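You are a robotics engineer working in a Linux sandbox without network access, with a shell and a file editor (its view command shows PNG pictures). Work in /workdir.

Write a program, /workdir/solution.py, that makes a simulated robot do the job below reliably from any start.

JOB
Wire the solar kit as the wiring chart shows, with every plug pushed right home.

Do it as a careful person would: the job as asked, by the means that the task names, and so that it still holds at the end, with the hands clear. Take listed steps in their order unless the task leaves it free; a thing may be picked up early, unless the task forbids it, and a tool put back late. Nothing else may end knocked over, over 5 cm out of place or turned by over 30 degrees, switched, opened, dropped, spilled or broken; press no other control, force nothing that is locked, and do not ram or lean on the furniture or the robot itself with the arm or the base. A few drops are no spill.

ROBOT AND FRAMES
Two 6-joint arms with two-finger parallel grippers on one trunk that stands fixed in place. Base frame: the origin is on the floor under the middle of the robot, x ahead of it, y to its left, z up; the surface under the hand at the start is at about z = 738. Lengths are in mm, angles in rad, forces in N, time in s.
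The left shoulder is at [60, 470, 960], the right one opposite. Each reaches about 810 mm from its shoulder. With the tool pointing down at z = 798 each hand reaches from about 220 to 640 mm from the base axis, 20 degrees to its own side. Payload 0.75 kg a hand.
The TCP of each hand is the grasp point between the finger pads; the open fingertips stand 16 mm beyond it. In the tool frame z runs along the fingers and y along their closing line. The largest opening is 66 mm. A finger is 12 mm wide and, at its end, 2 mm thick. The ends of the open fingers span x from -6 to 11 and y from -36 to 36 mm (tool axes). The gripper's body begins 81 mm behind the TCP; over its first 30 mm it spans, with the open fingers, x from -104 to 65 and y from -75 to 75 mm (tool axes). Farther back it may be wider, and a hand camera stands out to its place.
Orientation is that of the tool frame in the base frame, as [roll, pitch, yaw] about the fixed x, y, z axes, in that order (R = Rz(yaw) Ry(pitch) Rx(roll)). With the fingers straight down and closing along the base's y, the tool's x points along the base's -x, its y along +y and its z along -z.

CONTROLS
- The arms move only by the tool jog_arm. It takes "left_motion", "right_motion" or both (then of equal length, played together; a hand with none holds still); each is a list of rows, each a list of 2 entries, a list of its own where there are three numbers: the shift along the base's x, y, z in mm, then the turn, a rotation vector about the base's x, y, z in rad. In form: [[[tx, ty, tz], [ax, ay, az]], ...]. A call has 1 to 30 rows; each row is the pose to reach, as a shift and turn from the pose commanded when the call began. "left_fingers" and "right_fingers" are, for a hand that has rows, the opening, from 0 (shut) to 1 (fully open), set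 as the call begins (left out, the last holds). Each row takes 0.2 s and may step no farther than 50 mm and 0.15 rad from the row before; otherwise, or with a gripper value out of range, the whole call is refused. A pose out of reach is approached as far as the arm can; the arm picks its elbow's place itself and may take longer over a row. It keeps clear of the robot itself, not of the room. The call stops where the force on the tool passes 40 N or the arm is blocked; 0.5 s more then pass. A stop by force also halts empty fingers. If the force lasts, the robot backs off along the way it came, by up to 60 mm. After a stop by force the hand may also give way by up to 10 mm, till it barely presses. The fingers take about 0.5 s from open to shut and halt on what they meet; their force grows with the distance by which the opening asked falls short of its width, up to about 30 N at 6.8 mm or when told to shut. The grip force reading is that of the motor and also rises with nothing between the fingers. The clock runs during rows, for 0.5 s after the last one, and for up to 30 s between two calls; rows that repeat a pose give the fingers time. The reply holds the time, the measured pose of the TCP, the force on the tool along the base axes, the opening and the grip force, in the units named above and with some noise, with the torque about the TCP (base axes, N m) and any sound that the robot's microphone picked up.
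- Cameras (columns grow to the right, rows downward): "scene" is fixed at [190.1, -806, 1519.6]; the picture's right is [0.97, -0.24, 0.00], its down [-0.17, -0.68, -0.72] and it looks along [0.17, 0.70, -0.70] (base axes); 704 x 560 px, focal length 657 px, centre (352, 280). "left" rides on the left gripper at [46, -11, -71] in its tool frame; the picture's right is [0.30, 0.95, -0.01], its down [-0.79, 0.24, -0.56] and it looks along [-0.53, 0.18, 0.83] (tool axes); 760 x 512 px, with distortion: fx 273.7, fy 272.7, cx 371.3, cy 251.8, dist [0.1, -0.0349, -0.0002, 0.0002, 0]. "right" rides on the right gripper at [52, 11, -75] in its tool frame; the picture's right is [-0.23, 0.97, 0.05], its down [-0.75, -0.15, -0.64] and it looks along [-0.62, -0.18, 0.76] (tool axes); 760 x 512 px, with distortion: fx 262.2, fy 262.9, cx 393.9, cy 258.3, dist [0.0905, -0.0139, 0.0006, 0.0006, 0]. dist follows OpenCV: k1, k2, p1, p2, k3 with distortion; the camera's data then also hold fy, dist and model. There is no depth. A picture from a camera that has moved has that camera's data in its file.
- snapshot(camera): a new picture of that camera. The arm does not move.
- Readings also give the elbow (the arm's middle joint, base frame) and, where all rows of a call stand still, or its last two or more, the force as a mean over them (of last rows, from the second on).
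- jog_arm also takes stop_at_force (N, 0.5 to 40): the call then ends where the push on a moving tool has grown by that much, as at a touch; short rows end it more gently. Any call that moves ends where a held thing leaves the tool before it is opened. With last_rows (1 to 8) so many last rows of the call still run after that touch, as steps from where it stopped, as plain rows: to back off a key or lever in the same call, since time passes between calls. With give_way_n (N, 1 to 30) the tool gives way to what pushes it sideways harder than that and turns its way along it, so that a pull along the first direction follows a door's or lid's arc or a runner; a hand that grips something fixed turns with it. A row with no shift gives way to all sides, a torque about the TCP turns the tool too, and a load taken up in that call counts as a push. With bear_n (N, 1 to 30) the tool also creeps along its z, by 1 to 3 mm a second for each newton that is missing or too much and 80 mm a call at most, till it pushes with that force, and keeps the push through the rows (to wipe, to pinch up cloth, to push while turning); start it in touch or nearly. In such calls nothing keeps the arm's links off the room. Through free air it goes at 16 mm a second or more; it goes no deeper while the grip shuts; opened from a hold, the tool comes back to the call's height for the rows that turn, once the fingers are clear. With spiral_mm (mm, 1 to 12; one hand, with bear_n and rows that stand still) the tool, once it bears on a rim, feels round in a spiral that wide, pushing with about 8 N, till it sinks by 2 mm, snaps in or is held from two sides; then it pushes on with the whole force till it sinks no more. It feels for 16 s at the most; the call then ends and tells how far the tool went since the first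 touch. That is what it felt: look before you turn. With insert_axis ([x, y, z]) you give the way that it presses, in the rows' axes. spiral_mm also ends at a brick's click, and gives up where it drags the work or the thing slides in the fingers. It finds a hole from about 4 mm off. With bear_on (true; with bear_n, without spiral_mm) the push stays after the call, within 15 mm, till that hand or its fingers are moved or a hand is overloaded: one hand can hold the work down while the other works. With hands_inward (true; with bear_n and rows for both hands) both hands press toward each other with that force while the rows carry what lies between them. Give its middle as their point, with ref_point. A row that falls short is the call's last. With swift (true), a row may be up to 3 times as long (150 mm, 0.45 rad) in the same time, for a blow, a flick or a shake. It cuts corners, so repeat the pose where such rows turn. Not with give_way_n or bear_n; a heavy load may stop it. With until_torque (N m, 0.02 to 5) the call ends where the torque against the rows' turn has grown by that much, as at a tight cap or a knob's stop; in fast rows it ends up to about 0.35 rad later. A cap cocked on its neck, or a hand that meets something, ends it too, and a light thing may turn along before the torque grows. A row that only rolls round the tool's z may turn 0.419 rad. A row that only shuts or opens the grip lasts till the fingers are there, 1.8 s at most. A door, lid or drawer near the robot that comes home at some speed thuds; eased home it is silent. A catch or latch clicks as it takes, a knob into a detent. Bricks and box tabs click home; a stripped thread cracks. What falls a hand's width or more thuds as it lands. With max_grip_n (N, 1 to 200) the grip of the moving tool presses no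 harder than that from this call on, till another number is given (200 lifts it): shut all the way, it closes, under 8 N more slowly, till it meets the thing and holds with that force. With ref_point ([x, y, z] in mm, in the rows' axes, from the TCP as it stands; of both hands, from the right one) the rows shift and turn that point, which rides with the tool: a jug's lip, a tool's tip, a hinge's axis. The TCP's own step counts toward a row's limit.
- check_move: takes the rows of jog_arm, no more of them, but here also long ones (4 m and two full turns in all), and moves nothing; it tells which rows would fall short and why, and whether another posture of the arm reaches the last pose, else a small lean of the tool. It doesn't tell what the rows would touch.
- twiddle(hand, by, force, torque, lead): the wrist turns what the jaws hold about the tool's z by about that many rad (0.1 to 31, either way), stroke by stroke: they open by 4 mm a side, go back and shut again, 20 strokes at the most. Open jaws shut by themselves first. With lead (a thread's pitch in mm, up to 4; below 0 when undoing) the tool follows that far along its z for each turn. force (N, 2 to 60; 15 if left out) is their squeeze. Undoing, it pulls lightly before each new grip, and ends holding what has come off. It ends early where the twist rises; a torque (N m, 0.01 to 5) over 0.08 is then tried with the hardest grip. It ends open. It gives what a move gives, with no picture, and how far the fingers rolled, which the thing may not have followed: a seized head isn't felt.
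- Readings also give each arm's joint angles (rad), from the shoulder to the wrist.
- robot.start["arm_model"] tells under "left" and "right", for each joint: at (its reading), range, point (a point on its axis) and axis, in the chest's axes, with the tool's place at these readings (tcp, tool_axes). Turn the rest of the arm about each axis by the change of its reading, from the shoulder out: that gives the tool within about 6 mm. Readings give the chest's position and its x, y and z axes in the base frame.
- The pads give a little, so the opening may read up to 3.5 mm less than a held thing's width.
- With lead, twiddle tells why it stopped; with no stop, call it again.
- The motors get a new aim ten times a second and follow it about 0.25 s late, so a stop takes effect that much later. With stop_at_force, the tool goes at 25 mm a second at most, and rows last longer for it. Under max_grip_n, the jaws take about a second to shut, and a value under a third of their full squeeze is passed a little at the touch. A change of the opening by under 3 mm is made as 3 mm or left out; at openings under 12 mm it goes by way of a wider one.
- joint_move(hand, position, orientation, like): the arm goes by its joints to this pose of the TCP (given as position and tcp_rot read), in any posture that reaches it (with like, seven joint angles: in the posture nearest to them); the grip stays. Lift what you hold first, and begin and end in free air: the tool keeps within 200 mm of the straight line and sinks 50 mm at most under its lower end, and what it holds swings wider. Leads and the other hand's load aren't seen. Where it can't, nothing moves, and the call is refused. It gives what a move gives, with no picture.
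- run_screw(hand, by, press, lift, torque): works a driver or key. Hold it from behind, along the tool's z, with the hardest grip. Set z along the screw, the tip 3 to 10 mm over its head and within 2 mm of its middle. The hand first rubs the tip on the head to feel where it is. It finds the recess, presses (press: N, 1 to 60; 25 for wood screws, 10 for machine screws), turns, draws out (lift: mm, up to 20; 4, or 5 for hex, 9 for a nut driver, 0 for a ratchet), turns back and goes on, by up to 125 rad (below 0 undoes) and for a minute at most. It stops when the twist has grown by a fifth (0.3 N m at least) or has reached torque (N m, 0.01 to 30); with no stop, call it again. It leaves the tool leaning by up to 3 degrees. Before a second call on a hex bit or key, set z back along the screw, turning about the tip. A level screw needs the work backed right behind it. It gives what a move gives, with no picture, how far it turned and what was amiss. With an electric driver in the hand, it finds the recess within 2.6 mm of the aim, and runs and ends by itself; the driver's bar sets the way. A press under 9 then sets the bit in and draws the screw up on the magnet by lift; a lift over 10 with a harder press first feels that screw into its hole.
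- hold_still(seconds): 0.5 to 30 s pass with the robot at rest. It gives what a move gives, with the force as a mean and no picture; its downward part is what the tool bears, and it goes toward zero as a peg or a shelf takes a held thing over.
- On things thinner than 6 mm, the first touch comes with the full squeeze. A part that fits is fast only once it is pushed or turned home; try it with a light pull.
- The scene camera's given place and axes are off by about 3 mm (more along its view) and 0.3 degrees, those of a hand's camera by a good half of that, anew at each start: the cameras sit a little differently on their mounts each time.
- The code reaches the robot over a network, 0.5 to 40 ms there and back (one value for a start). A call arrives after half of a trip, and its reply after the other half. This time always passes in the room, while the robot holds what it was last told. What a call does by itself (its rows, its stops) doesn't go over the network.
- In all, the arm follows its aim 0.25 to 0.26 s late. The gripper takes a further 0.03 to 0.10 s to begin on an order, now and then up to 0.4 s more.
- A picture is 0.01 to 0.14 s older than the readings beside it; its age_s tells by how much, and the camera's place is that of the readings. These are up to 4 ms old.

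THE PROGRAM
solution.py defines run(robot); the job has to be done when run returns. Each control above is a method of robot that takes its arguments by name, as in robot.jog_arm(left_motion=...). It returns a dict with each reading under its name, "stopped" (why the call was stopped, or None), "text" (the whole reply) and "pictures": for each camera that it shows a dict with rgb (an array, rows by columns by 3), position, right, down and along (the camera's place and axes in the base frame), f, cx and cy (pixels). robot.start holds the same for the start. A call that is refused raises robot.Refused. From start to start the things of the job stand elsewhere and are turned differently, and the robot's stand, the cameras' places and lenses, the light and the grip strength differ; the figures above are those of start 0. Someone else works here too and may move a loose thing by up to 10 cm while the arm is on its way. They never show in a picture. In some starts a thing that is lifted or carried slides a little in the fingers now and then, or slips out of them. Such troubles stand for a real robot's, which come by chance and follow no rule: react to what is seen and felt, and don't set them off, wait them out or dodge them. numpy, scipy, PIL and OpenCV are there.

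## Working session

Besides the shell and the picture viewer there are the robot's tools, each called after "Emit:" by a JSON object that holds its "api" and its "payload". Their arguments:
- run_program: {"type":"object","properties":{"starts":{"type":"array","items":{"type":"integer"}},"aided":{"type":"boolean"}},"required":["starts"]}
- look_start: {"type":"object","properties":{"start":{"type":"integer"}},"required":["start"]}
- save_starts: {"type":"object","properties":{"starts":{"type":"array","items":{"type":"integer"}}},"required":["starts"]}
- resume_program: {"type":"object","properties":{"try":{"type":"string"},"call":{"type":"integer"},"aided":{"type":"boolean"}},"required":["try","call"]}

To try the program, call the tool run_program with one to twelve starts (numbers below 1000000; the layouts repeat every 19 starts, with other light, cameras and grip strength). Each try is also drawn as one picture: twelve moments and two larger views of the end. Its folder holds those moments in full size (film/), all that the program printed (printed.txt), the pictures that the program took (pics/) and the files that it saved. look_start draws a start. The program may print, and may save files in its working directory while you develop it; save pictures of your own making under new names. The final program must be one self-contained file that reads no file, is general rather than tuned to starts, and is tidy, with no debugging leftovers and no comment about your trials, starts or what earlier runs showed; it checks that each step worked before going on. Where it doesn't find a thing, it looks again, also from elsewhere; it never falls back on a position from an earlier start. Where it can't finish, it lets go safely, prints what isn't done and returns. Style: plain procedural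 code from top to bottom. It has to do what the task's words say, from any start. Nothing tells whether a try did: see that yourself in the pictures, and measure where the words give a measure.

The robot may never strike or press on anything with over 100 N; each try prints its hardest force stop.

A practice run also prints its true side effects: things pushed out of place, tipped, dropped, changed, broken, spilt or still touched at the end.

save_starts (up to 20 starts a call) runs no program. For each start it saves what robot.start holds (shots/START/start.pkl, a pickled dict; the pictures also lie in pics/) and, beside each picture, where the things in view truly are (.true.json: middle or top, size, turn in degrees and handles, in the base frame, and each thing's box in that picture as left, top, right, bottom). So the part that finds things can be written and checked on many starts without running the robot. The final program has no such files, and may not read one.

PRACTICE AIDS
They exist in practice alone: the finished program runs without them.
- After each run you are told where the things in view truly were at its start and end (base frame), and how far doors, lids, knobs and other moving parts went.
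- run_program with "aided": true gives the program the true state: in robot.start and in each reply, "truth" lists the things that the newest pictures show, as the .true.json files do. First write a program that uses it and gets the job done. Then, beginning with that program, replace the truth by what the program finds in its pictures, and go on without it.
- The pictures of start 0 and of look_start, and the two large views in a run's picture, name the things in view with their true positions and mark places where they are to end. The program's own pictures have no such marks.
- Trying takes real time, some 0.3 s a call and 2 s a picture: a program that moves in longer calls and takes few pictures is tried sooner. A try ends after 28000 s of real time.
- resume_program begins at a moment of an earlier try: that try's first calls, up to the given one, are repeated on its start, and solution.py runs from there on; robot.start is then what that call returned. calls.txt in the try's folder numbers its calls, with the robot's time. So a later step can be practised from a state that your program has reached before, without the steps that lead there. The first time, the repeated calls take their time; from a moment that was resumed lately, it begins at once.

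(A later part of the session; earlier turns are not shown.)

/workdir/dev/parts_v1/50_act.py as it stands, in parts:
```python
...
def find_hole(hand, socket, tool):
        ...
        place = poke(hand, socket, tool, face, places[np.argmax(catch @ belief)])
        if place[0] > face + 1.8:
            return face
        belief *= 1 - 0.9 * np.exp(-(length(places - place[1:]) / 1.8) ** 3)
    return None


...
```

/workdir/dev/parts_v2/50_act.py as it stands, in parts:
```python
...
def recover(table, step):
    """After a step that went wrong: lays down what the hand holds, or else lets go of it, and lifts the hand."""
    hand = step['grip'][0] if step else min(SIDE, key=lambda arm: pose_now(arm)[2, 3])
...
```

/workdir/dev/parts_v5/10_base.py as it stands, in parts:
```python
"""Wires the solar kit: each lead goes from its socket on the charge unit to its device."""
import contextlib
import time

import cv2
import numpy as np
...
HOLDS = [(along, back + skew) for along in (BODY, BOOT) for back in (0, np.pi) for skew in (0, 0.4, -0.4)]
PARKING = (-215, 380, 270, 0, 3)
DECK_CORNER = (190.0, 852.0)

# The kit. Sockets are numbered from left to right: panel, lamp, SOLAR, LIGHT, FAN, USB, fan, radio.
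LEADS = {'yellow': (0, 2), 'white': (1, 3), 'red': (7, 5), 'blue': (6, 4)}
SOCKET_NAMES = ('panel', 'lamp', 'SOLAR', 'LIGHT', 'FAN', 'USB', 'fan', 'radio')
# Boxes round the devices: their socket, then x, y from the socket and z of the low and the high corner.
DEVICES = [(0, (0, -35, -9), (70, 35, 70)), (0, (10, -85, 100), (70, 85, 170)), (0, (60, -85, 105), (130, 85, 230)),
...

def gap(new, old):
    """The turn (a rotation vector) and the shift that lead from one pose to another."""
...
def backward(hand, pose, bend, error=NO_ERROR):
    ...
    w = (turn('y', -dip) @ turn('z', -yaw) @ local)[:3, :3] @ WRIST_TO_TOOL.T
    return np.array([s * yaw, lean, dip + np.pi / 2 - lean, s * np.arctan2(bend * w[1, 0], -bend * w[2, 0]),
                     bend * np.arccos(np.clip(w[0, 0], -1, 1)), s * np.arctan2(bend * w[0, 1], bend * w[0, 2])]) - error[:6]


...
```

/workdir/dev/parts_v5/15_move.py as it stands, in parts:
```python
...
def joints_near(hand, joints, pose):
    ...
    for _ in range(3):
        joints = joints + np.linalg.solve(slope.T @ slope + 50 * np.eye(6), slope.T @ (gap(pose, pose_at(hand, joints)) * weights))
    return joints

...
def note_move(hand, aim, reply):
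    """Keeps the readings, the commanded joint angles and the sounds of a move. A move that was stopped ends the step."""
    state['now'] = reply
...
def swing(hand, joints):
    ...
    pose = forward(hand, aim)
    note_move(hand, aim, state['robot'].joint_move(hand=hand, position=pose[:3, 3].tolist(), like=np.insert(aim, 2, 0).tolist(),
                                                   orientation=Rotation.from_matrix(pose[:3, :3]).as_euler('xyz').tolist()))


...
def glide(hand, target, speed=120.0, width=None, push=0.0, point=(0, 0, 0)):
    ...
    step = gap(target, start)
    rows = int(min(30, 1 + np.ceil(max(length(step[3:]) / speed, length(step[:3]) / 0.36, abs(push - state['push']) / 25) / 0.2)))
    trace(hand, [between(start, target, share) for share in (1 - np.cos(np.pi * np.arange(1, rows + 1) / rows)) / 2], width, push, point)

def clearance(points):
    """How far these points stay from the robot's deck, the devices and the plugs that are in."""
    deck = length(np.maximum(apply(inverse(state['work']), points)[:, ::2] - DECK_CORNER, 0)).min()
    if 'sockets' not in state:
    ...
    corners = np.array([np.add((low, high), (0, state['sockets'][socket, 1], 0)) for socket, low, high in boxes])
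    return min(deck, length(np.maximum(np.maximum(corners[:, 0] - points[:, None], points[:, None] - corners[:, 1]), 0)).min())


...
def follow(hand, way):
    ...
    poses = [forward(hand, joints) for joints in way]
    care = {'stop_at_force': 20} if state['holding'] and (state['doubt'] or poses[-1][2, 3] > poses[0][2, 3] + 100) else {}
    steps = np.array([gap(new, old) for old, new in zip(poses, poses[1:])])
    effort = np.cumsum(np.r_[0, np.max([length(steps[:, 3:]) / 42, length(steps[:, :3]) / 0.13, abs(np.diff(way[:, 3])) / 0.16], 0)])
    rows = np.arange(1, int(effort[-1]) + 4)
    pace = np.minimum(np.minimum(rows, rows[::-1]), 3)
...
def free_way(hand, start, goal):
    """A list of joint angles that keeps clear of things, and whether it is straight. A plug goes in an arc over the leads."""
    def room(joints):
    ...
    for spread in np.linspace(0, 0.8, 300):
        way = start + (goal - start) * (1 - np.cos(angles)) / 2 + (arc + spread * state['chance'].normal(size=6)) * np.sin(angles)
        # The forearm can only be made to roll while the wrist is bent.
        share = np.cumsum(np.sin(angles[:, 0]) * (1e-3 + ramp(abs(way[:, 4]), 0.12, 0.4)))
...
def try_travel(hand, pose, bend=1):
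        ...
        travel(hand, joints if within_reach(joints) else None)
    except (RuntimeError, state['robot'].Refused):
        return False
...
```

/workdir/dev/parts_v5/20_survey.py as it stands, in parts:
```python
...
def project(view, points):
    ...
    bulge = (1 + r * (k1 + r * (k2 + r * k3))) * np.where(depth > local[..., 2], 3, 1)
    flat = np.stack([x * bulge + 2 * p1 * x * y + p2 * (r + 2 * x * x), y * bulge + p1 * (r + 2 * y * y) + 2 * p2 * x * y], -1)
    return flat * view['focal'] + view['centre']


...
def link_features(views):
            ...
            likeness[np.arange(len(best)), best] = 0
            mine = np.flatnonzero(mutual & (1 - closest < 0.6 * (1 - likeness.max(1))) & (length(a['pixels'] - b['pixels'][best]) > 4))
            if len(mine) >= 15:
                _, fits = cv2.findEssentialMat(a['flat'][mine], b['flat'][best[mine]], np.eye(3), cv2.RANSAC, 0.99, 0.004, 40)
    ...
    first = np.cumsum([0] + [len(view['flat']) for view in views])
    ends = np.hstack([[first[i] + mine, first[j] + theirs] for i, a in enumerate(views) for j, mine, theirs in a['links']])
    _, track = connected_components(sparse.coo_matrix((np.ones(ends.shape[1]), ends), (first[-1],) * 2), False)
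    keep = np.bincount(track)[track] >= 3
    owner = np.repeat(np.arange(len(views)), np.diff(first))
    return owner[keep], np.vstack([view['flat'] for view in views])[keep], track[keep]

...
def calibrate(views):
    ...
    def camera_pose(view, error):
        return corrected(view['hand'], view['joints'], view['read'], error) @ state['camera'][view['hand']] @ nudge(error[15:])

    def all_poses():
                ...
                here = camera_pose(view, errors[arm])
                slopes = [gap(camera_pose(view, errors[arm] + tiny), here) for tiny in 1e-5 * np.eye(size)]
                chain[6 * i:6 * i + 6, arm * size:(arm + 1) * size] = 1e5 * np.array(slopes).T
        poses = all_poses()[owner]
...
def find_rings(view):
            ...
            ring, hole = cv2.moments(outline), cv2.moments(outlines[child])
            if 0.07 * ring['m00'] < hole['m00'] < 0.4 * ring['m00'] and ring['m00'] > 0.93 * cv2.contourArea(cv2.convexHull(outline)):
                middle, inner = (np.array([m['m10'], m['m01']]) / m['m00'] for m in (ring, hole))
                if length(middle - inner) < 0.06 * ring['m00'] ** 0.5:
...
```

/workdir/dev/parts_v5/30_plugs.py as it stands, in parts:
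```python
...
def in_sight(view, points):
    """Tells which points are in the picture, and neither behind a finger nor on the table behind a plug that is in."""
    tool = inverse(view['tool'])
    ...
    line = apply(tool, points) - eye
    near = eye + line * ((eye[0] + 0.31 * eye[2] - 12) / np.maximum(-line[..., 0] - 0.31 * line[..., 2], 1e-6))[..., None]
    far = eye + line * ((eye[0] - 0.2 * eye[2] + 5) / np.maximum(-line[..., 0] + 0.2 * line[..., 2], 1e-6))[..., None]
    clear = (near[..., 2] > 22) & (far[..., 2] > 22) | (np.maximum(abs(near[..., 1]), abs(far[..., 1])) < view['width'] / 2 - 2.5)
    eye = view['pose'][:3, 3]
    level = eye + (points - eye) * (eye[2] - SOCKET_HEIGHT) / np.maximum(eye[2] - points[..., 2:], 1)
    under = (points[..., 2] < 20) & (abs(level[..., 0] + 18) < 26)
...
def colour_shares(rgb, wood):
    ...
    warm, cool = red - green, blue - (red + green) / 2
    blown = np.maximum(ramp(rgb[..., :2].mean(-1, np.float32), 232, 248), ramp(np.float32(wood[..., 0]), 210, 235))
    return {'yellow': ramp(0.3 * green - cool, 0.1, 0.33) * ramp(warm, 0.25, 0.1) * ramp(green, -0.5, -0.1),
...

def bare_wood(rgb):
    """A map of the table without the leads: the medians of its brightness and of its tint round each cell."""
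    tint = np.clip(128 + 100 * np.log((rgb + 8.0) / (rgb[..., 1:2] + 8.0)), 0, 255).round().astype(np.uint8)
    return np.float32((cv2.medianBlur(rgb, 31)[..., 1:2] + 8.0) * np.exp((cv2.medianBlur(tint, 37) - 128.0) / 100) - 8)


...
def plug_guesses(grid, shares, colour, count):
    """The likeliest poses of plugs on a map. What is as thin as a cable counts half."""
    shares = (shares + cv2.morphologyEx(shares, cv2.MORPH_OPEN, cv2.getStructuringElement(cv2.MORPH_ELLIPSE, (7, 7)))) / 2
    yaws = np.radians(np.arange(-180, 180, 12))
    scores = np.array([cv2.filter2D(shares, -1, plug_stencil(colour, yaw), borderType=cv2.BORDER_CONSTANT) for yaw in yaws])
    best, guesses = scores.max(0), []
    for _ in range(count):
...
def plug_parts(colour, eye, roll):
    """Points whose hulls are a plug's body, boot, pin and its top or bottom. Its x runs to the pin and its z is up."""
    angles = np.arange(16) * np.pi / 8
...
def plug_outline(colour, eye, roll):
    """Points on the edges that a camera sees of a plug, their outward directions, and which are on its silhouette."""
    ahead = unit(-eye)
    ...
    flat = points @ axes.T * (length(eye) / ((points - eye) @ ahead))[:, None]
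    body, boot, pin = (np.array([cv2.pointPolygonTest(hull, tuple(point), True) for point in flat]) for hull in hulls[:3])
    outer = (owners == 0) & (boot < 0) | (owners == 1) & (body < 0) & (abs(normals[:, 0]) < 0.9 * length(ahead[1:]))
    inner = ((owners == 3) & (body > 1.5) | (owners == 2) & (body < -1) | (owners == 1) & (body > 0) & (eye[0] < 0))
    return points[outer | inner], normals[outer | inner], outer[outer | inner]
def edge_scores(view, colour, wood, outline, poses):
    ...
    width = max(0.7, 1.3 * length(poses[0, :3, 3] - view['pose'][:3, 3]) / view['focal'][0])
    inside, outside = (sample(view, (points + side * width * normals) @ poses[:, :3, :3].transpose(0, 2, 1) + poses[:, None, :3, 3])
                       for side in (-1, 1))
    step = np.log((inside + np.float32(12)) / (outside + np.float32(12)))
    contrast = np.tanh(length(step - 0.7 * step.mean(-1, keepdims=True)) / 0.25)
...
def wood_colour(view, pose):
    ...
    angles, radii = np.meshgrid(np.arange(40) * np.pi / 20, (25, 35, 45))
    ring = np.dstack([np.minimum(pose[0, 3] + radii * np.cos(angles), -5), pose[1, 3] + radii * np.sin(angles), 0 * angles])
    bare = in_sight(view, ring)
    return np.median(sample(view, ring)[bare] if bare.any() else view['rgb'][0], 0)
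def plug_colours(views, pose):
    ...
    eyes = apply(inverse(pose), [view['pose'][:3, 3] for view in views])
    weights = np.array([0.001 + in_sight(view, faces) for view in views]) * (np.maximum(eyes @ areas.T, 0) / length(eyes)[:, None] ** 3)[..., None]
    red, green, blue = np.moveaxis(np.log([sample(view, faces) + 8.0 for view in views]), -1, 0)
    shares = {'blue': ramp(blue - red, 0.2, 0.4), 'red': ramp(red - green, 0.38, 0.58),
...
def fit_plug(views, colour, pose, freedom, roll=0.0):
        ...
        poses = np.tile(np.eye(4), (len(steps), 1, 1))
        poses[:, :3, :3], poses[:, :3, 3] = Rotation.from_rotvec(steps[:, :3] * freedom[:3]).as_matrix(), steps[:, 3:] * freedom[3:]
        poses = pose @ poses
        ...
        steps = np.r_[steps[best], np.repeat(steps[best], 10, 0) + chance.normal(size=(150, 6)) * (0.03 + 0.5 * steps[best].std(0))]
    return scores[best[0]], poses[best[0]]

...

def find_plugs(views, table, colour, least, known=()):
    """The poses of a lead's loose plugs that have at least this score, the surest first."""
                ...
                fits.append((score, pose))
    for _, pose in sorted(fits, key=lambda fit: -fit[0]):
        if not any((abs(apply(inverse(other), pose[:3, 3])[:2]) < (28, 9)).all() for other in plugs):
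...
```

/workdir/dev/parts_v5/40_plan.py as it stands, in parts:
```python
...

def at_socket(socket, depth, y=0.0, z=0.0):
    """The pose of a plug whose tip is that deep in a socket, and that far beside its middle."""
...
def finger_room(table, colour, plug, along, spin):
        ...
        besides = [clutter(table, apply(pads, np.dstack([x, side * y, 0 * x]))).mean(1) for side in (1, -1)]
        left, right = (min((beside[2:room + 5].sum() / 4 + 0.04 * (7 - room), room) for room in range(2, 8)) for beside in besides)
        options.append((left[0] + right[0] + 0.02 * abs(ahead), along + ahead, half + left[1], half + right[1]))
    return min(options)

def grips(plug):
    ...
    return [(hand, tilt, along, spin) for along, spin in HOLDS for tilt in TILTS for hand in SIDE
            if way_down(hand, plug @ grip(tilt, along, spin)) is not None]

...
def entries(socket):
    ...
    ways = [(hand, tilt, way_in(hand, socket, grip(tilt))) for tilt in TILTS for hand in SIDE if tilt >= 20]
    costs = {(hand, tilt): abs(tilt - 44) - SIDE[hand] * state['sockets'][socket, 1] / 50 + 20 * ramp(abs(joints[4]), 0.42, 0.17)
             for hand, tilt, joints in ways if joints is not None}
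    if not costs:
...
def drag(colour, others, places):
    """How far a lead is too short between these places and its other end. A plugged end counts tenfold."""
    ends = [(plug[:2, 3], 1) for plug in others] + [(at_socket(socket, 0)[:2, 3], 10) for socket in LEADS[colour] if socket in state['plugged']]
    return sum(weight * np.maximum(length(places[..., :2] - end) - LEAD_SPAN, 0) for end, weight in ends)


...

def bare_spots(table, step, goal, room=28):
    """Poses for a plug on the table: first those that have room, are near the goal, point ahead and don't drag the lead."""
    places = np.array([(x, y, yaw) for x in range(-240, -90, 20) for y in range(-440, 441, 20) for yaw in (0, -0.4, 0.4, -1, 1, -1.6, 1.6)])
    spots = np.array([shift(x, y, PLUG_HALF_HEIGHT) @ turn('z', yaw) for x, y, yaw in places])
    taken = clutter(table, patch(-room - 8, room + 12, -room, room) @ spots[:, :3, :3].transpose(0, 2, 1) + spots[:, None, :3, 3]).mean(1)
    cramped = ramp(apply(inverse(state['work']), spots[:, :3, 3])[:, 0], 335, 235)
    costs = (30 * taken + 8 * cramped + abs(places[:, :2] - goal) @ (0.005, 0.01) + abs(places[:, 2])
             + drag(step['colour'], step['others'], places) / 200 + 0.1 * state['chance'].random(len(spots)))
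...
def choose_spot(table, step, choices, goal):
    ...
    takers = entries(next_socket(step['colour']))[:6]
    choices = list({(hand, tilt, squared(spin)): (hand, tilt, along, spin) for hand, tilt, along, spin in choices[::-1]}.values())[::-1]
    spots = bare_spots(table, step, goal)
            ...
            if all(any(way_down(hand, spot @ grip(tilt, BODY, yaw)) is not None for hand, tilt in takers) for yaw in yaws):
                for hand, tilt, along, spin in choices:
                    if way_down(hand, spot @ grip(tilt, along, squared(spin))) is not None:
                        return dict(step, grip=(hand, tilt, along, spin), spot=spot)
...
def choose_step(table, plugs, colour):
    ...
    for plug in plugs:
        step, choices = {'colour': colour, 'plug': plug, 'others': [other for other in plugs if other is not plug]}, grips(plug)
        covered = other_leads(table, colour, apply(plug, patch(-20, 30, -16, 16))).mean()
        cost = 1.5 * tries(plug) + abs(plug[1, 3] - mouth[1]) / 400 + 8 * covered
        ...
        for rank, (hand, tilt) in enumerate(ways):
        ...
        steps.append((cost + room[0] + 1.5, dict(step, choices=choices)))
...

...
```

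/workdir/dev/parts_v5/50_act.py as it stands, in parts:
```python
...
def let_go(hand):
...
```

View /workdir/runs/034_start152/film.png

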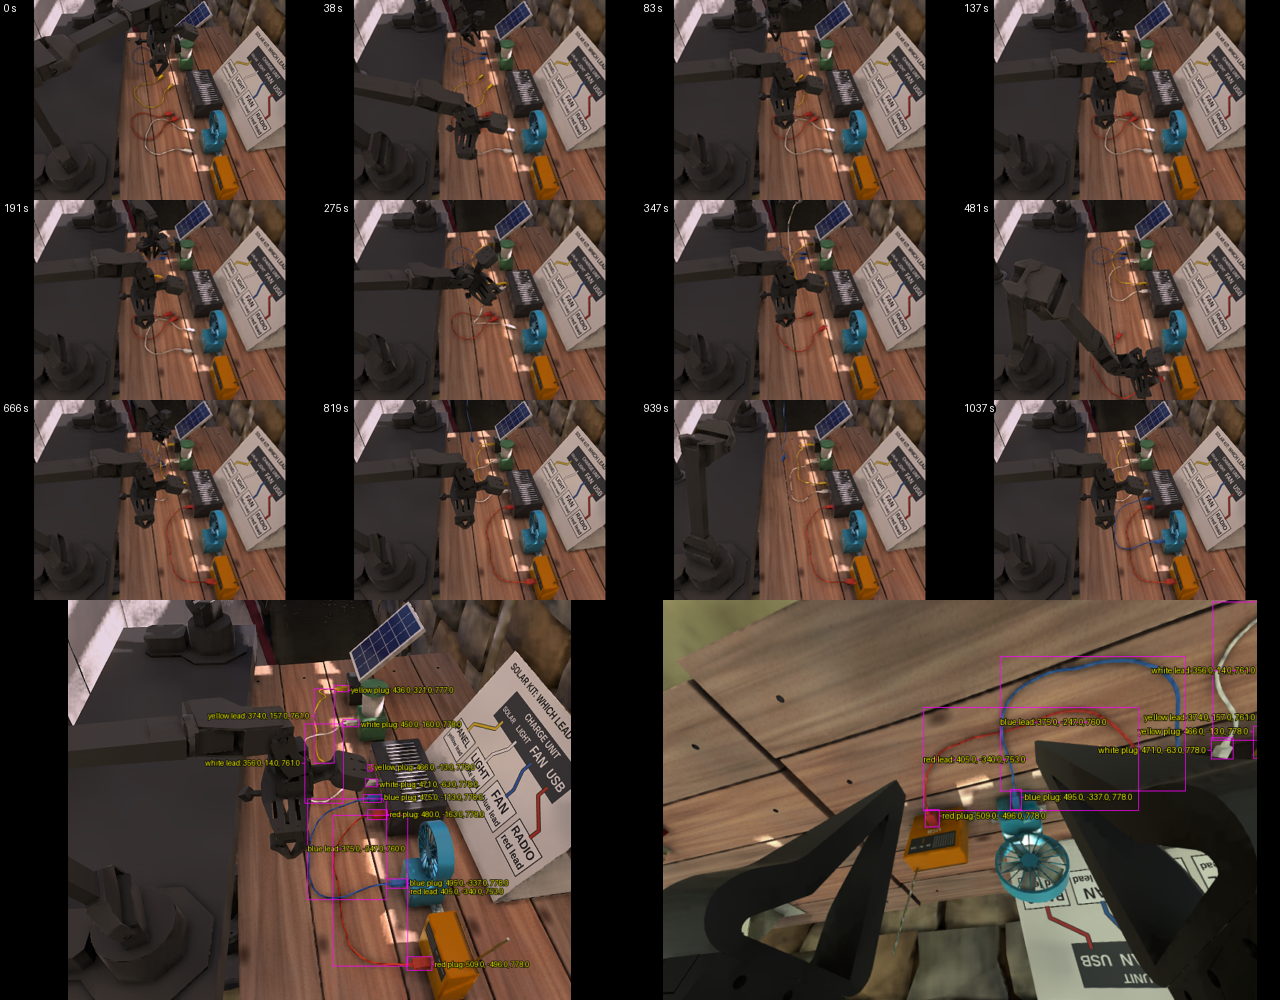

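```bash
cd /workdir && cat > /tmp/e1.py <<'E'
exec(open('/workdir/dev/ed.py').read())
edit('10',
('"""Wires the solar kit: each lead goes from its socket on the charge unit to its device."""',
'''"""Wires the solar kit: each lead goes from its socket on the charge unit to its device.

The hands' cameras calibrate the arms and find the sockets. Then, one plug at a time: find it, pick it up, see how it
sits in the fingers, feel for the hole and push till it snaps. A last look checks that all plugs are home.
The work frame lies on the table, with its y along the sockets and its x into them."""'''),
('''# The kit. Sockets are numbered from left to right: panel, lamp, SOLAR, LIGHT, FAN, USB, fan, radio.
LEADS = {'yellow': (0, 2), 'white': (1, 3), 'red': (7, 5), 'blue': (6, 4)}
SOCKET_NAMES = ('panel', 'lamp', 'SOLAR', 'LIGHT', 'FAN', 'USB', 'fan', 'radio')
''','''# The kit: its sockets from left to right, and the two that the wiring chart gives to each lead.
SOCKET_NAMES = ('panel', 'lamp', 'SOLAR', 'LIGHT', 'FAN', 'USB', 'fan', 'radio')
LEADS = {'yellow': (0, 2), 'white': (1, 3), 'red': (7, 5), 'blue': (6, 4)}
'''),
('''    return np.array([s * yaw, lean, dip + np.pi / 2 - lean, s * np.arctan2(bend * w[1, 0], -bend * w[2, 0]),
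                     bend * np.arccos(np.clip(w[0, 0], -1, 1)), s * np.arctan2(bend * w[0, 1], bend * w[0, 2])]) - error[:6]
''','''    roll, spin = np.arctan2(bend * w[1, 0], -bend * w[2, 0]), np.arctan2(bend * w[0, 1], bend * w[0, 2])
    pitch = bend * np.arccos(np.clip(w[0, 0], -1, 1))
    return np.array([s * yaw, lean, dip + np.pi / 2 - lean, s * roll, pitch, s * spin]) - error[:6]
'''))
edit('15',
('''        joints = joints + np.linalg.solve(slope.T @ slope + 50 * np.eye(6), slope.T @ (gap(pose, pose_at(hand, joints)) * weights))
''','''        miss = gap(pose, pose_at(hand, joints)) * weights
        joints = joints + np.linalg.solve(slope.T @ slope + 50 * np.eye(6), slope.T @ miss)
'''),
('Keeps the readings, the commanded joint angles and the sounds of a move. A move that was stopped ends the step.',
 'Keeps the readings, the commanded joint angles and the sounds of a move. A stopped move ends the step.'),
('''    note_move(hand, aim, state['robot'].joint_move(hand=hand, position=pose[:3, 3].tolist(), like=np.insert(aim, 2, 0).tolist(),
                                                   orientation=Rotation.from_matrix(pose[:3, :3]).as_euler('xyz').tolist()))
''','''    reply = state['robot'].joint_move(hand=hand, position=pose[:3, 3].tolist(), like=np.insert(aim, 2, 0).tolist(),
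                                      orientation=Rotation.from_matrix(pose[:3, :3]).as_euler('xyz').tolist())
    note_move(hand, aim, reply)
'''),
(("    rows = int(min(30, 1 + np.ceil","\n\ndef clearance"),
'''    seconds = max(length(step[3:]) / speed, length(step[:3]) / 0.36, abs(push - state['push']) / 25)
    rows = int(min(30, 1 + np.ceil(seconds / 0.2)))
    shares = (1 - np.cos(np.pi * np.arange(1, rows + 1) / rows)) / 2
    trace(hand, [between(start, target, share) for share in shares], width, push, point)
'''),
('''    return min(deck, length(np.maximum(np.maximum(corners[:, 0] - points[:, None], points[:, None] - corners[:, 1]), 0)).min())
''','''    outside = np.maximum(corners[:, 0] - points[:, None], points[:, None] - corners[:, 1])
    return min(deck, length(np.maximum(outside, 0)).min())
'''),
(("    care = {'stop_at_force'","    rows = np.arange(1, int(effort"),
'''    rise = max(pose[2, 3] for pose in poses) - poses[0][2, 3]
    care = {'stop_at_force': 20} if state['holding'] and (state['doubt'] or rise > 30) else {}
    steps = np.array([gap(new, old) for old, new in zip(poses, poses[1:])])
    needs = [length(steps[:, 3:]) / 42, length(steps[:, :3]) / 0.13, abs(np.diff(way[:, 3])) / 0.16]
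    effort = np.cumsum(np.r_[0, np.max(needs, 0)])
'''),
('A list of joint angles that keeps clear of things, and whether it is straight. A plug goes in an arc over the leads.',
 'A list of joint angles that keeps clear of things, and whether it is straight. A plug is carried in an arc.'),
('''        way = start + (goal - start) * (1 - np.cos(angles)) / 2 + (arc + spread * state['chance'].normal(size=6)) * np.sin(angles)
''','''        bow = arc + spread * state['chance'].normal(size=6)
        way = start + (goal - start) * (1 - np.cos(angles)) / 2 + bow * np.sin(angles)
'''))
edit('20',
('''    flat = np.stack([x * bulge + 2 * p1 * x * y + p2 * (r + 2 * x * x), y * bulge + p1 * (r + 2 * y * y) + 2 * p2 * x * y], -1)
''','''    flat = np.stack([x * bulge + 2 * p1 * x * y + p2 * (r + 2 * x * x),
                     y * bulge + p1 * (r + 2 * y * y) + 2 * p2 * x * y], -1)
'''),
('''            mine = np.flatnonzero(mutual & (1 - closest < 0.6 * (1 - likeness.max(1))) & (length(a['pixels'] - b['pixels'][best]) > 4))
''','''            distinct = 1 - closest < 0.6 * (1 - likeness.max(1))
            mine = np.flatnonzero(mutual & distinct & (length(a['pixels'] - b['pixels'][best]) > 4))
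'''),
('''    ends = np.hstack([[first[i] + mine, first[j] + theirs] for i, a in enumerate(views) for j, mine, theirs in a['links']])
''','''    ends = np.hstack([[first[i] + mine, first[j] + theirs]
                      for i, view in enumerate(views) for j, mine, theirs in view['links']])
'''),
('''        return corrected(view['hand'], view['joints'], view['read'], error) @ state['camera'][view['hand']] @ nudge(error[15:])
''','''        tool = corrected(view['hand'], view['joints'], view['read'], error)
        return tool @ state['camera'][view['hand']] @ nudge(error[15:])
'''),
('''                slopes = [gap(camera_pose''','''                moves = [gap(camera_pose'''),
('1e5 * np.array(slopes).T','1e5 * np.array(moves).T'),
('''            if 0.07 * ring['m00'] < hole['m00'] < 0.4 * ring['m00'] and ring['m00'] > 0.93 * cv2.contourArea(cv2.convexHull(outline)):
''','''            convex = ring['m00'] > 0.93 * cv2.contourArea(cv2.convexHull(outline))
            if convex and 0.07 * ring['m00'] < hole['m00'] < 0.4 * ring['m00']:
'''))
edit('30',
('Tells which points are in the picture, and neither behind a finger nor on the table behind a plug that is in.',
 'Tells which points are in the picture, and hidden neither by a finger nor by a plug that is in.'),
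(("    near = eye + line *","    eye = view['pose'][:3, 3]\n    level"),
'''    near, far = (eye + line * (eye @ face - offset) / np.maximum(-line @ face, 1e-6)[..., None]
                 for face, offset in (((1, 0, 0.31), 12), ((1, 0, -0.2), -5)))
    clear = (near[..., 2] > 22) & (far[..., 2] > 22)
    clear |= np.maximum(abs(near[..., 1]), abs(far[..., 1])) < view['width'] / 2 - 2.5
'''),
(("    blown = np.maximum(","\n\ndef bare_wood"),
'''    rgb = rgb.astype(np.float32)
    blown = np.maximum(ramp(rgb[..., :2].mean(-1), 232, 248), ramp(np.float32(wood[..., 0]), 210, 235))
    pale = ramp(blue, 0.15, 0.45) * ramp(cool, 0.04, 0.16) * ramp(red, -0.15, 0) * ramp(warm, 0.05, -0.03)
    return {'yellow': ramp(0.3 * green - cool, 0.1, 0.33) * ramp(warm, 0.25, 0.1) * ramp(green, -0.5, -0.1),
            'white': pale * (1 - blown),
            'blue': ramp(cool, 0.2, 0.5) * ramp(red, 0.2, -0.1) * ramp(blue, -0.3, 0.1) * ramp(warm, -0.1, -0.25),
            'red': ramp(warm, 0.1, 0.28) * ramp(red, -0.4, -0.05),
            'glare': ramp(blue, 0.1, 0.35) * ramp(cool, 0.02, 0.12) * ramp(rgb[..., 2], 130, 180) * blown}
'''),
('''    return np.float32((cv2.medianBlur(rgb, 31)[..., 1:2] + 8.0) * np.exp((cv2.medianBlur(tint, 37) - 128.0) / 100) - 8)
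''','''    brightness = cv2.medianBlur(rgb, 31)[..., 1:2] + 8.0
    return np.float32(brightness * np.exp((cv2.medianBlur(tint, 37) - 128.0) / 100) - 8)
'''),
('''    shares = (shares + cv2.morphologyEx(shares, cv2.MORPH_OPEN, cv2.getStructuringElement(cv2.MORPH_ELLIPSE, (7, 7)))) / 2
''','''    thick = cv2.morphologyEx(shares, cv2.MORPH_OPEN, cv2.getStructuringElement(cv2.MORPH_ELLIPSE, (7, 7)))
'''),
('''    scores = np.array([cv2.filter2D(shares, -1, plug_stencil(colour, yaw), borderType=cv2.BORDER_CONSTANT) for yaw in yaws])
''','''    scores = np.array([cv2.filter2D((shares + thick) / 2, -1, plug_stencil(colour, yaw), borderType=cv2.BORDER_CONSTANT)
                       for yaw in yaws])
'''),
("Points whose hulls are a plug's body, boot, pin and its top or bottom. Its x runs to the pin and its z is up.",
 "Points whose hulls are a plug's body, boot, pin and top or bottom. Its x runs to the pin and its z is up."),
("Points on the edges that a camera sees of a plug, their outward directions, and which are on its silhouette.",
 "Points on the visible edges of a plug, their outward directions, and which are on its silhouette."),
('''    body, boot, pin = (np.array([cv2.pointPolygonTest(hull, tuple(point), True) for point in flat]) for hull in hulls[:3])
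''','''    body, boot, pin = np.array([[cv2.pointPolygonTest(hull, tuple(xy), True) for xy in flat] for hull in hulls[:3]])
'''),
("inner = ((owners == 3) & (body > 1.5) | (owners == 2) & (body < -1) | (owners == 1) & (body > 0) & (eye[0] < 0))",
 "inner = (owners == 3) & (body > 1.5) | (owners == 2) & (body < -1) | (owners == 1) & (body > 0) & (eye[0] < 0)"),
(("    inside, outside = (sample(view","    step = np.log((inside"),
'''    inside, outside = (sample(view, apply_each(poses, points + side * width * normals)) for side in (-1, 1))
'''),
('''    ring = np.dstack([np.minimum(pose[0, 3] + radii * np.cos(angles), -5), pose[1, 3] + radii * np.sin(angles), 0 * angles])
''','''    x, y = pose[0, 3] + radii * np.cos(angles), pose[1, 3] + radii * np.sin(angles)
    ring = np.dstack([np.minimum(x, -5), y, 0 * x])
'''),
('''    weights = np.array([0.001 + in_sight(view, faces) for view in views]) * (np.maximum(eyes @ areas.T, 0) / length(eyes)[:, None] ** 3)[..., None]
''','''    sizes = np.maximum(eyes @ areas.T, 0) / length(eyes)[:, None] ** 3
    weights = np.array([0.001 + in_sight(view, faces) for view in views]) * sizes[..., None]
'''),
(("        poses[:, :3, :3], poses[:, :3, 3] = Rotation","    return scores[best[0]]"),
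'''        poses[:, :3, :3] = Rotation.from_rotvec(steps[:, :3] * freedom[:3]).as_matrix()
        poses[:, :3, 3] = steps[:, 3:] * freedom[3:]
        poses = pose @ poses
        scores = sum(edge_scores(view, colour, wood, outline, poses) @ weight
                     for view, wood, outline, weight in sights) / total
        best = np.argsort(0.002 * (steps ** 2) @ np.greater(freedom, 0) - scores)[:15]
        scatter = chance.normal(size=(150, 6)) * (0.03 + 0.5 * steps[best].std(0))
        steps = np.r_[steps[best], np.repeat(steps[best], 10, 0) + scatter]
'''),
(("def find_plugs(","    for _, pose in sorted(fits"),
'''def lying_plug(views, colour, guess):
    """The score and the pose of a plug on the table. It may point either way, and a flat one may lie on edge."""
    ways = []
    for flip in (0, np.pi):
        for roll in (0, np.pi / 2) if colour == 'red' else (0,):
            score, pose = fit_plug(views, colour, guess @ turn('z', flip) @ shift(z=2.1 * roll), ON_TABLE, roll)
            pose[2, 3] = PLUG_HALF_HEIGHT
            ways.append((score - 0.01 * flip - 0.013 * roll, score, pose))
    return max(ways, key=lambda way: way[0])[1:]


def find_plugs(views, table, colour, least, known=()):
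    """The poses of a lead's loose plugs that have at least this score, the surest first."""
    grid, maps = table
    shares = maps[colour] + (1 if colour == 'white' else 0.7) * maps['glare']
    fits, plugs = [], []
    for number, guess in enumerate(list(known) + plug_guesses(grid, shares, colour, 16)):
        if (number < 6 or not fits) and clearance(apply(guess, [(0, 0, 0), (15, 0, 0)])) > 0:
            score, pose = lying_plug(views, colour, guess)
            dbg('guess', colour, guess, score, plug_colours(views, pose), pose)
            unmoved = any(length(pose[:3, 3] - other[:3, 3]) < 6 for other in known)
            least_colour = (0.35 if unmoved else 0.75 if colour == 'white' else 0.6) * least
            if score > least - 0.1 * unmoved and plug_colours(views, pose)[colour] > least_colour:
                fits.append((score, pose))
'''))
edit('10',('''def gap(new, old):''','''def apply_each(poses, points):
    return points @ poses[:, :3, :3].transpose(0, 2, 1) + poses[:, None, :3, 3]


def gap(new, old):'''))
E
python3 /tmp/e1.py && awk 'length>120 && !/dbg\(/ {print FILENAME":"FNR": "$0}' dev/parts/[1-3]*.py
```

```text
dev/parts/20_survey.py:81:                 _, fits = cv2.findEssentialMat(a['flat'][mine], b['flat'][best[mine]], np.eye(3), cv2.RANSAC, 0.99, 0.004, 40)
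```

```bash
cd /workdir && cat > /tmp/e2.py <<'E'
exec(open('/workdir/dev/ed.py').read())
edit('20',
('''                _, fits = cv2.findEssentialMat(a['flat'][mine], b['flat'][best[mine]], np.eye(3), cv2.RANSAC, 0.99, 0.004, 40)
''','''                _, fits = cv2.findEssentialMat(a['flat'][mine], b['flat'][best[mine]], np.eye(3),
                                               cv2.RANSAC, 0.99, 0.004, 40)
'''),
('    keep = np.bincount(track)[track] >= 3','    long = np.bincount(track)[track] >= 3'),
("owner[keep], np.vstack([view['flat'] for view in views])[keep], track[keep]","owner[long], np.vstack([view['flat'] for view in views])[long], track[long]"))
edit('40',
('''        left, right = (min((beside[2:room + 5].sum() / 4 + 0.04 * (7 - room), room) for room in range(2, 8)) for beside in besides)
''','''        left, right = (min((beside[2:room + 5].sum() / 4 + 0.04 * (7 - room), room) for room in range(2, 8))
                       for beside in besides)
'''),
('''    costs = {(hand, tilt): abs(tilt - 44) - SIDE[hand] * state['sockets'][socket, 1] / 50 + 20 * ramp(abs(joints[4]), 0.42, 0.17)
''','''    y = state['sockets'][socket, 1]
    costs = {(hand, tilt): abs(tilt - 44) - SIDE[hand] * y / 50 + 20 * ramp(abs(joints[4]), 0.42, 0.17)
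'''),
('''    ends = [(plug[:2, 3], 1) for plug in others] + [(at_socket(socket, 0)[:2, 3], 10) for socket in LEADS[colour] if socket in state['plugged']]
''','''    ends = [(plug[:2, 3], 1) for plug in others]
    ends += [(at_socket(socket, 0)[:2, 3], 10) for socket in LEADS[colour] if socket in state['plugged']]
'''),
(('def bare_spots(','    cramped = ramp'),
'''def bare_spots(table, step, goal, room=28):
    """Poses for a plug on the table. The first have room, are near the goal, point ahead and don't drag the lead."""
    places = np.array([(x, y, yaw) for x in range(-240, -90, 20) for y in range(-440, 441, 20)
                       for yaw in (0, -0.4, 0.4, -1, 1, -1.6, 1.6)])
    spots = np.array([shift(x, y, PLUG_HALF_HEIGHT) @ turn('z', yaw) for x, y, yaw in places])
    taken = clutter(table, apply_each(spots, patch(-room - 8, room + 12, -room, room))).mean(1)
'''),
(("    choices = list({(hand, tilt, squared","                for hand, tilt, along, spin in choices:"),
'''    kinds = {(hand, tilt, squared(spin)): (hand, tilt, along, spin) for hand, tilt, along, spin in reversed(choices)}
    spots = bare_spots(table, step, goal)
    # A plug that is let go swings toward its lead, so the best spots are those where it can also be taken when turned.
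    for count, yaws in ((200, (0.5, -0.5)), (600, (0,)), (600, ())):
        for spot in spots[:count]:
            if all(any(can_take(hand, spot @ grip(tilt, BODY, yaw)) for hand, tilt in takers) for yaw in yaws):
'''),
("                for hand, tilt, along, spin in choices:\n                    if way_down(hand, spot @ grip(tilt, along, squared(spin))) is not None:",
 "                for hand, tilt, along, spin in reversed(kinds.values()):\n                    if can_take(hand, spot @ grip(tilt, along, squared(spin))):"),
('''def at_socket(''','''def can_take(hand, tool):
    return way_down(hand, tool) is not None


def at_socket('''),
("if way_down(hand, plug @ grip(tilt, along, spin)) is not None]","if can_take(hand, plug @ grip(tilt, along, spin))]"),
('''        step, choices = {'colour': colour, 'plug': plug, 'others': [other for other in plugs if other is not plug]}, grips(plug)
''','''        step = {'colour': colour, 'plug': plug, 'others': [other for other in plugs if other is not plug]}
        choices = grips(plug)
'''),
('''            steps += [(cost + room[spin] + 0.02 * rank, dict(step, grip=(hand, tilt, BODY, spin))) for spin in room if (hand, tilt, BODY, spin) in choices]
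''','''            steps += [(cost + room[spin] + 0.02 * rank, dict(step, grip=(hand, tilt, BODY, spin)))
                      for spin in room if (hand, tilt, BODY, spin) in choices]
'''),
('''        scores.append(cv2.filter2D(maps[colour], -1, on / on.sum()) - 3 * cv2.filter2D(sum(maps.values()), -1, beside / beside.sum()))
''','''        scores.append(cv2.filter2D(maps[colour], -1, on / on.sum())
                      - 3 * cv2.filter2D(sum(maps.values()), -1, beside / beside.sum()))
'''),
(("        plug = min((frame(None, place)","\n\ndef choose_tow"),
'''        both_ways = [frame(None, place) @ turn('z', angle + flip) @ shift(-CABLE) for flip in (0, np.pi)]
        plug = min(both_ways, key=lambda pose: length(pose[:3, 3] - end))
        yield plug, [(hand, tilt, CABLE, spin) for tilt in sorted(TILTS, key=abs) for spin in (0, np.pi)
                     for hand in SIDE if can_take(hand, plug @ grip(tilt, CABLE, spin))]
'''),
(('    """A step that draws a lead in by its cable','        way = unit((goal'),
'''    """A step that draws a lead in by its cable, when no plug of it can be seen or reached. None if there is none."""
    first, second = LEADS[colour]
    goal = state['sockets'][first if first in state['plugged'] else second] - (70, 0, 0)
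    for plug, choices in cable_holds(table, colour, (-700, state['chance'].normal(-0.5 * goal[1], 100), 0)):
'''),
("if way_down(choice[0], spot @ grip(*choice[1:])) is not None:","if can_take(choice[0], spot @ grip(*choice[1:])):"))
edit('50',
("Brings a hand over the plug and looks. Gives the step, chosen anew if the plug lies otherwise, and a map for it.",
 "Brings a hand over the plug and looks. Gives the step, chosen anew if the plug lies otherwise, and its map."),
('''            tow = crowded(near, colour, plug, step['grip'][2]) != other_way and choose_tow(table, dict(step, plug=plug))
            return (tow, table) if tow else (dict(step, plug=plug), near if found else table)
''','''            step = dict(step, plug=plug)
            tow = crowded(near, colour, plug, step['grip'][2]) != other_way and choose_tow(table, step)
            return (tow, table) if tow else (step, near if found else table)
'''),
("The joint angles that hold the tool at this height, as nearly over this place as its reach and the other hand allow.",
 "The joint angles for the tool at this height, as nearly over this place as reach and the other hand allow."),
("Opens the fingers a little, draws them off the plug and points them down, so that no lead stays hooked on them.",
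 "Opens the fingers a little, draws them off the plug and points them down, so that no lead stays on them."),
("Lays the held plug on this spot, or else on a bare one near by. A flat plug that is held on edge is tipped over.",
 "Lays the held plug on this spot, or else on a bare one near by. A flat plug held on edge is tipped over."),
('''    fits = [(fit_plug(views, colour, guess @ turn('y', pitch), IN_HAND, roll), 0.15 * abs(pitch)) for pitch in (0, -0.2, 0.2, -0.4, 0.4)]
''','''    fits = [(fit_plug(views, colour, guess @ turn('y', pitch), IN_HAND, roll), 0.15 * abs(pitch))
            for pitch in (0, -0.2, 0.2, -0.4, 0.4)]
'''),
(("    a = move_pin(hand, socket, tool, (face - 2","\n\ndef find_hole"),
'''    move_pin(hand, socket, tool, (face - 2, *aim), 20)
    dbg('poke', np.array(aim), pin_place(hand, socket, tool))
    return move_pin(hand, socket, tool, (face + 3, *aim), 15, 4)
'''),
("Feels for the face, then pokes where the hole is likeliest till the pin goes in. Gives the depth of the face.",
 "Feels for the face, then pokes where the hole is likeliest till the pin goes in. Gives the face's depth."),
('''        if place[0] > face + 1.8 or place[0] > face + 0.7 and wiggle(hand, socket, tool, place + (1.5, 0, 0), 8)[0] > face + 2.3:
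            return face
''','''        if place[0] > face + 1.8:
            return face
        if place[0] > face + 0.7 and wiggle(hand, socket, tool, place + (1.5, 0, 0), 8)[0] > face + 2.3:
            return face
'''),
("    # Too wide a hold may be a cable caught with the plug. If it comes again the plug is on its corner, which suits a round pin.\n",
 "    # Too wide a hold may be a cable caught with the plug. If it comes twice, the plug is held by its corners.\n"),
('''        if tool is None or length(gap(tool, hold)[:3]) > 0.25 or not can_reach(hand, at_socket(socket, SOCKET_DEPTH) @ tool):
''','''        straight = tool is not None and length(gap(tool, hold)[:3]) < 0.25
        if not straight or not can_reach(hand, at_socket(socket, SOCKET_DEPTH) @ tool):
'''),
("After a step that went wrong: lays what the hand holds back or near by, or else lets go of it, and lifts the hand.",
 "After a step that went wrong: lays down what the hand holds, or else lets go of it, and lifts the hand."))
edit('60',
(("    views = []\n    for hand in SIDE:\n        views += visit(hand, station(hand, 310","        row = update_map(views)"),
'''    views = []
    for hand in SIDE:
        views += visit(hand, station(hand, *ASIDE))
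    for hand in SIDE:
        for place in FAR_LOOKS:
            views += visit(hand, station(hand, *place))
    update_map(views)
    for attempt in range(3):
        for hand in SIDE:
            for x, y, z, yaw, tilt, bend in NEAR_LOOKS:
                views += visit(hand, station(hand, x, y + 45 * attempt, z + 10 * attempt, yaw, tilt), bend)
'''),
('''        views += visit(hand, station(hand, -100, 40, 140, 0, 28)) + visit(hand, tool_at(-100, 330 * SIDE[hand], 140, 0, 28))
''','''        views += visit(hand, station(hand, -100, 40, 140, 0, 28))
        views += visit(hand, tool_at(-100, 330 * SIDE[hand], 140, 0, 28))
'''),
('''            empty = any((length(ring - project(view, state['sockets'][socket])) < 4).any() for view, ring in zip(views, rings))
''','''            mouths = [project(view, state['sockets'][socket]) for view in views]
            empty = any((length(ring - mouth) < 4).any() for ring, mouth in zip(rings, mouths))
'''))
edit('10',
('''PARKING = (-215, 380, 270, 0, 3)
DECK_CORNER = (190.0, 852.0)
''','''# The x and z of the front top edge of the robot's deck, in the base frame.
DECK_CORNER = (190.0, 852.0)

# Stations of a hand: x, y, z, yaw and tilt. Until the sockets are found, x counts from the robot.
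ASIDE = (310, 480, 270, 0, 5)
FAR_LOOKS = [(320, 330, 260, 0, 10), (320, 180, 250, -25, 5), (330, 40, 250, 0, 10), (350, 30, 160, -30, 35),
             (340, 150, 160, 15, 35), (330, 330, 170, -40, 25), (320, 450, 200, 10, 10)]
# From then on it counts from the sockets. The near looks also tell which way the wrist is bent.
PARKING = (-215, 380, 270, 0, 3)
NEAR_LOOKS = [(-110, 240, 110, -30, 30, 1), (-110, 30, 90, 0, 40, 1), (-110, 130, 90, 10, 45, 1),
              (-100, 150, 90, -10, 45, -1), (-100, 280, 90, 0, 50, -1), (-100, 420, 100, 0, 50, -1), (*PARKING, 1)]
'''))
E
python3 /tmp/e2.py && awk 'length>120 && !/dbg\(/ {print FILENAME":"FNR": "$0}' dev/parts/*.py; sed -n 1,35p dev/parts/60_run.py
```

```text
dev/parts/60_run.py:70:     state.update({'robot': robot, 'now': robot.start, 'work': shift(z=-738), 'error': dict.fromkeys(SIDE, NO_ERROR), 'push': 0, 'holding': False, 'wide': False,
dev/parts/60_run.py:71:                   'plugged': set(), 'tried': [], 'heard': set(), 'close views': [], 'doubt': 0, 'chance': np.random.default_rng(0)})
# ---------------------------------------------------------------- the job

def visit(hand, pose, bend=1):
    """Takes a picture from this pose. Gives a list with that view, or an empty one if the hand can't get there."""
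    return [look(hand)] if try_travel(hand, pose, bend) else []


def survey():
    """Looks round with both hands, calibrates the arms and finds the sockets. Tells whether all were found."""
    views = []
    for hand in SIDE:
        views += visit(hand, station(hand, *ASIDE))
    for hand in SIDE:
        for place in FAR_LOOKS:
            views += visit(hand, station(hand, *place))
    update_map(views)
    for attempt in range(3):
        for hand in SIDE:
            for x, y, z, yaw, tilt, bend in NEAR_LOOKS:
                views += visit(hand, station(hand, x, y + 45 * attempt, z + 10 * attempt, yaw, tilt), bend)
        row = update_map(views)
        dbg('row', row[:, 0], np.diff(row[:, 1]), row[:, 2])
        if len(row) == len(SOCKET_NAMES):
            middle = shift(y=row[:, 1].mean())
            move_work_frame(middle, views)
            state['sockets'] = apply(inverse(middle), row)
            return True
    return False


def scan_table(colour):
    """Looks the table over, from further places while no plug of this lead shows. Gives its maps and the plugs."""
    views, hand = state['close views'][-3:], busy_hand()
    for number, (x, z, tilt) in enumerate(((-215, 270, 3), (-160, 240, 18), (-235, 250, -10), (-190, 200, 5))):
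        for arm, y in ((hand, 60), (hand, 380), (OTHER[hand], 380)):
```

```bash
cd /workdir && cat > /tmp/e3.py <<'E'
exec(open('/workdir/dev/ed.py').read())
edit('10',
(("# Stations of a hand","\n# The kit:"),
'''# Stations of a hand: x, y, z, yaw, tilt and, for looks, the wrist's bend. Here x counts from the robot.
ASIDE = (310, 480, 270, 0, 5)
FAR_LOOKS = [(320, 330, 260, 0, 10, 1), (320, 180, 250, -25, 5, 1), (330, 40, 250, 0, 10, 1),
             (350, 30, 160, -30, 35, 1), (340, 150, 160, 15, 35, 1), (330, 330, 170, -40, 25, 1),
             (320, 450, 200, 10, 10, 1)]
# In these, x counts from the sockets.
PARKING = (-215, 380, 270, 0, 3)
NEAR_LOOKS = [(-110, 240, 110, -30, 30, 1), (-110, 30, 90, 0, 40, 1), (-110, 130, 90, 10, 45, 1),
              (-100, 150, 90, -10, 45, -1), (-100, 280, 90, 0, 50, -1), (-100, 420, 100, 0, 50, -1), (*PARKING, 1)]
'''))
edit('60',
(("def survey():","def scan_table("),
'''def look_round(views, stations, least):
    """Looks from these stations, and then from beside them, till at least that many sockets show. Gives them."""
    for attempt in range(3):
        for hand in SIDE:
            for x, y, z, yaw, tilt, bend in stations:
                views += visit(hand, station(hand, x, y + 45 * attempt, z + 10 * attempt, yaw, tilt), bend)
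        row = update_map(views)
        dbg('row', row[:, 0], np.diff(row[:, 1]), row[:, 2])
        if least <= len(row) <= len(SOCKET_NAMES):
            return row
    raise RuntimeError('the sockets were not found')


def survey():
    """Looks round with both hands, from afar and then from near by, to calibrate the arms and find the sockets."""
    views = [view for hand in SIDE for view in visit(hand, station(hand, *ASIDE))]
    look_round(views, FAR_LOOKS, 3)
    row = look_round(views, NEAR_LOOKS, len(SOCKET_NAMES))
    middle = shift(y=row[:, 1].mean())
    move_work_frame(middle, views)
    state['sockets'] = apply(inverse(middle), row)


'''),
(("def run(robot):",None),
'''def next_step(colour):
    """Finds a lead and chooses what to do with it. Gives the step, the table's map and the map round the plug."""
    table, plugs = scan_table(colour)
    step, near = choose_step(table, plugs, colour), table
    if step and state['doubt'] != 4:
        step, near = look_closely(table, step)
    elif state['doubt']:
        step = choose_haul(table, colour)
    if not step:
        raise RuntimeError(f'no {colour} plug to take')
    return step, table, near


def wire():
    """Works till all plugs are home or nothing helps any more. Gives the sockets whose plug is missing or short."""
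    short, pressed = [], []
    for _ in range(36):
        checkpoint()
        table = step = None
        try:
            if len(state['plugged']) == len(SOCKET_NAMES) or 'pop' in state['heard'] or state['doubt'] in (1, 4):
                short = check_sockets()
                loose = [(colour, socket, plug) for colour, socket, plug in short if pressed.count(socket) < 2]
                if loose:
                    pressed.append(loose[0][1])
                    press_again(*loose[0])
                    continue
            colour = next((colour for colour in LEADS if loose_ends(colour)), None)
            if colour is None or state['doubt'] > 5:
                break
            step, table, near = next_step(colour)
            hold = pick_up(near, step)
            state['doubt'] = 0
            if 'spot' in step:
                move_plug(table, step)
            elif not plug_in(table, step, hold):
                lay_down(table, step)
        except state['troubles'] as trouble:
            print(f'Trying again: {trouble}')
            state['doubt'] += 1
            recover(table, step)
    return set(range(len(SOCKET_NAMES))) - state['plugged'] | {socket for _, socket, _ in short}


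def run(robot):
    state.clear()
    state.update({
        'robot': robot,
        'troubles': (RuntimeError, ValueError, robot.Refused),
        'now': robot.start,                      # the newest readings
        'work': shift(z=-738),                   # from the base frame to the work frame
        'error': dict.fromkeys(SIDE, NO_ERROR),  # how each arm differs from its readings
        'push': 0,                               # the force that the command holds toward the sockets
        'holding': False,
        'wide': False,                           # whether the last hold was too wide for its plug
        'plugged': set(),
        'tried': [],                             # the places where a plug was tried for the next socket
        'heard': set(),
        'close views': [],                       # pictures of plugs that nothing has moved since
        'doubt': 0,                              # how many steps in a row went wrong
        'chance': np.random.default_rng(0)})
    state['aim'] = {hand: joints_now(hand) for hand in SIDE}
    state['camera'] = {hand: inverse(pose_read(hand)) @ camera_read(robot.start['pictures'][hand]) for hand in SIDE}
    try:
        survey()
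    except state['troubles'] as trouble:
        print(f'Not done: no lead is plugged in ({trouble}).')
        return
    missing = [SOCKET_NAMES[socket] for socket in sorted(wire())]
    for hand in SIDE:
        park(hand)
    print('Not done: no plug is home in ' + ', '.join(missing) if missing else 'All eight plugs are home.')
'''))
edit('50',
('''    hand, tilt = entries(socket)[0]
''','''    state['plugged'].discard(socket)
    hand, tilt = entries(socket)[0]
'''),
("contextlib.suppress(RuntimeError, state['robot'].Refused)","contextlib.suppress(*state['troubles'])"))
edit('15',("except (RuntimeError, state['robot'].Refused):","except state['troubles']:"))
E
python3 /tmp/e3.py && cat > dev/final.py <<'E'
# builds the final file from the parts
import glob,re,ast,builtins,symtable,sys
out=[]
for p in sorted(glob.glob('/workdir/dev/parts/*.py')):
    t=''.join(l for l in open(p) if not re.match(r'\s*(dbg\(|keep\(|checkpoint\(\)|if SNAP:|if slack > 0.1: dbg)',l))
    out.append(t.strip('\n'))
s='\n\n\n'.join(out)+'\n'
open(sys.argv[1],'w').write(s)
top=symtable.symtable(s,'s','exec'); names={x.get_name() for x in top.get_symbols() if x.is_assigned() or x.is_imported() or x.is_namespace()}
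used=set()
def walk(t):
    for x in t.get_symbols():
        if x.is_global() and x.is_referenced():
            used.add(x.get_name())
            if x.get_name() not in names and not hasattr(builtins,x.get_name()): print('undefined',t.get_name(),x.get_name())
    for c in t.get_children(): walk(c)
walk(top); print('unused globals',names-used)
for f in ast.walk(ast.parse(s)):
    if isinstance(f,ast.FunctionDef):
        st={n.id for n in ast.walk(f) if isinstance(n,ast.Name) and isinstance(n.ctx,ast.Store)}|{a.arg for a in f.args.args}
        ld={n.id for n in ast.walk(f) if isinstance(n,ast.Name) and isinstance(n.ctx,ast.Load)}
        if st-ld-{'_'}: print('unused in',f.name,st-ld-{'_'})
        fn={n.name for n in ast.parse(s).body if isinstance(n,ast.FunctionDef)}
        if st&fn: print('shadows in',f.name,st&fn)
print(len(s.split('\n')),'lines; long:',[i+1 for i,l in enumerate(s.split('\n')) if len(l)>120])
E
python3 dev/final.py /tmp/final.py
```

```text
unused globals {'least_squares', 'run'}
unused in plug_outline {'pin'}
shadows in plug_outline {'run'}
1506 lines; long: []
```

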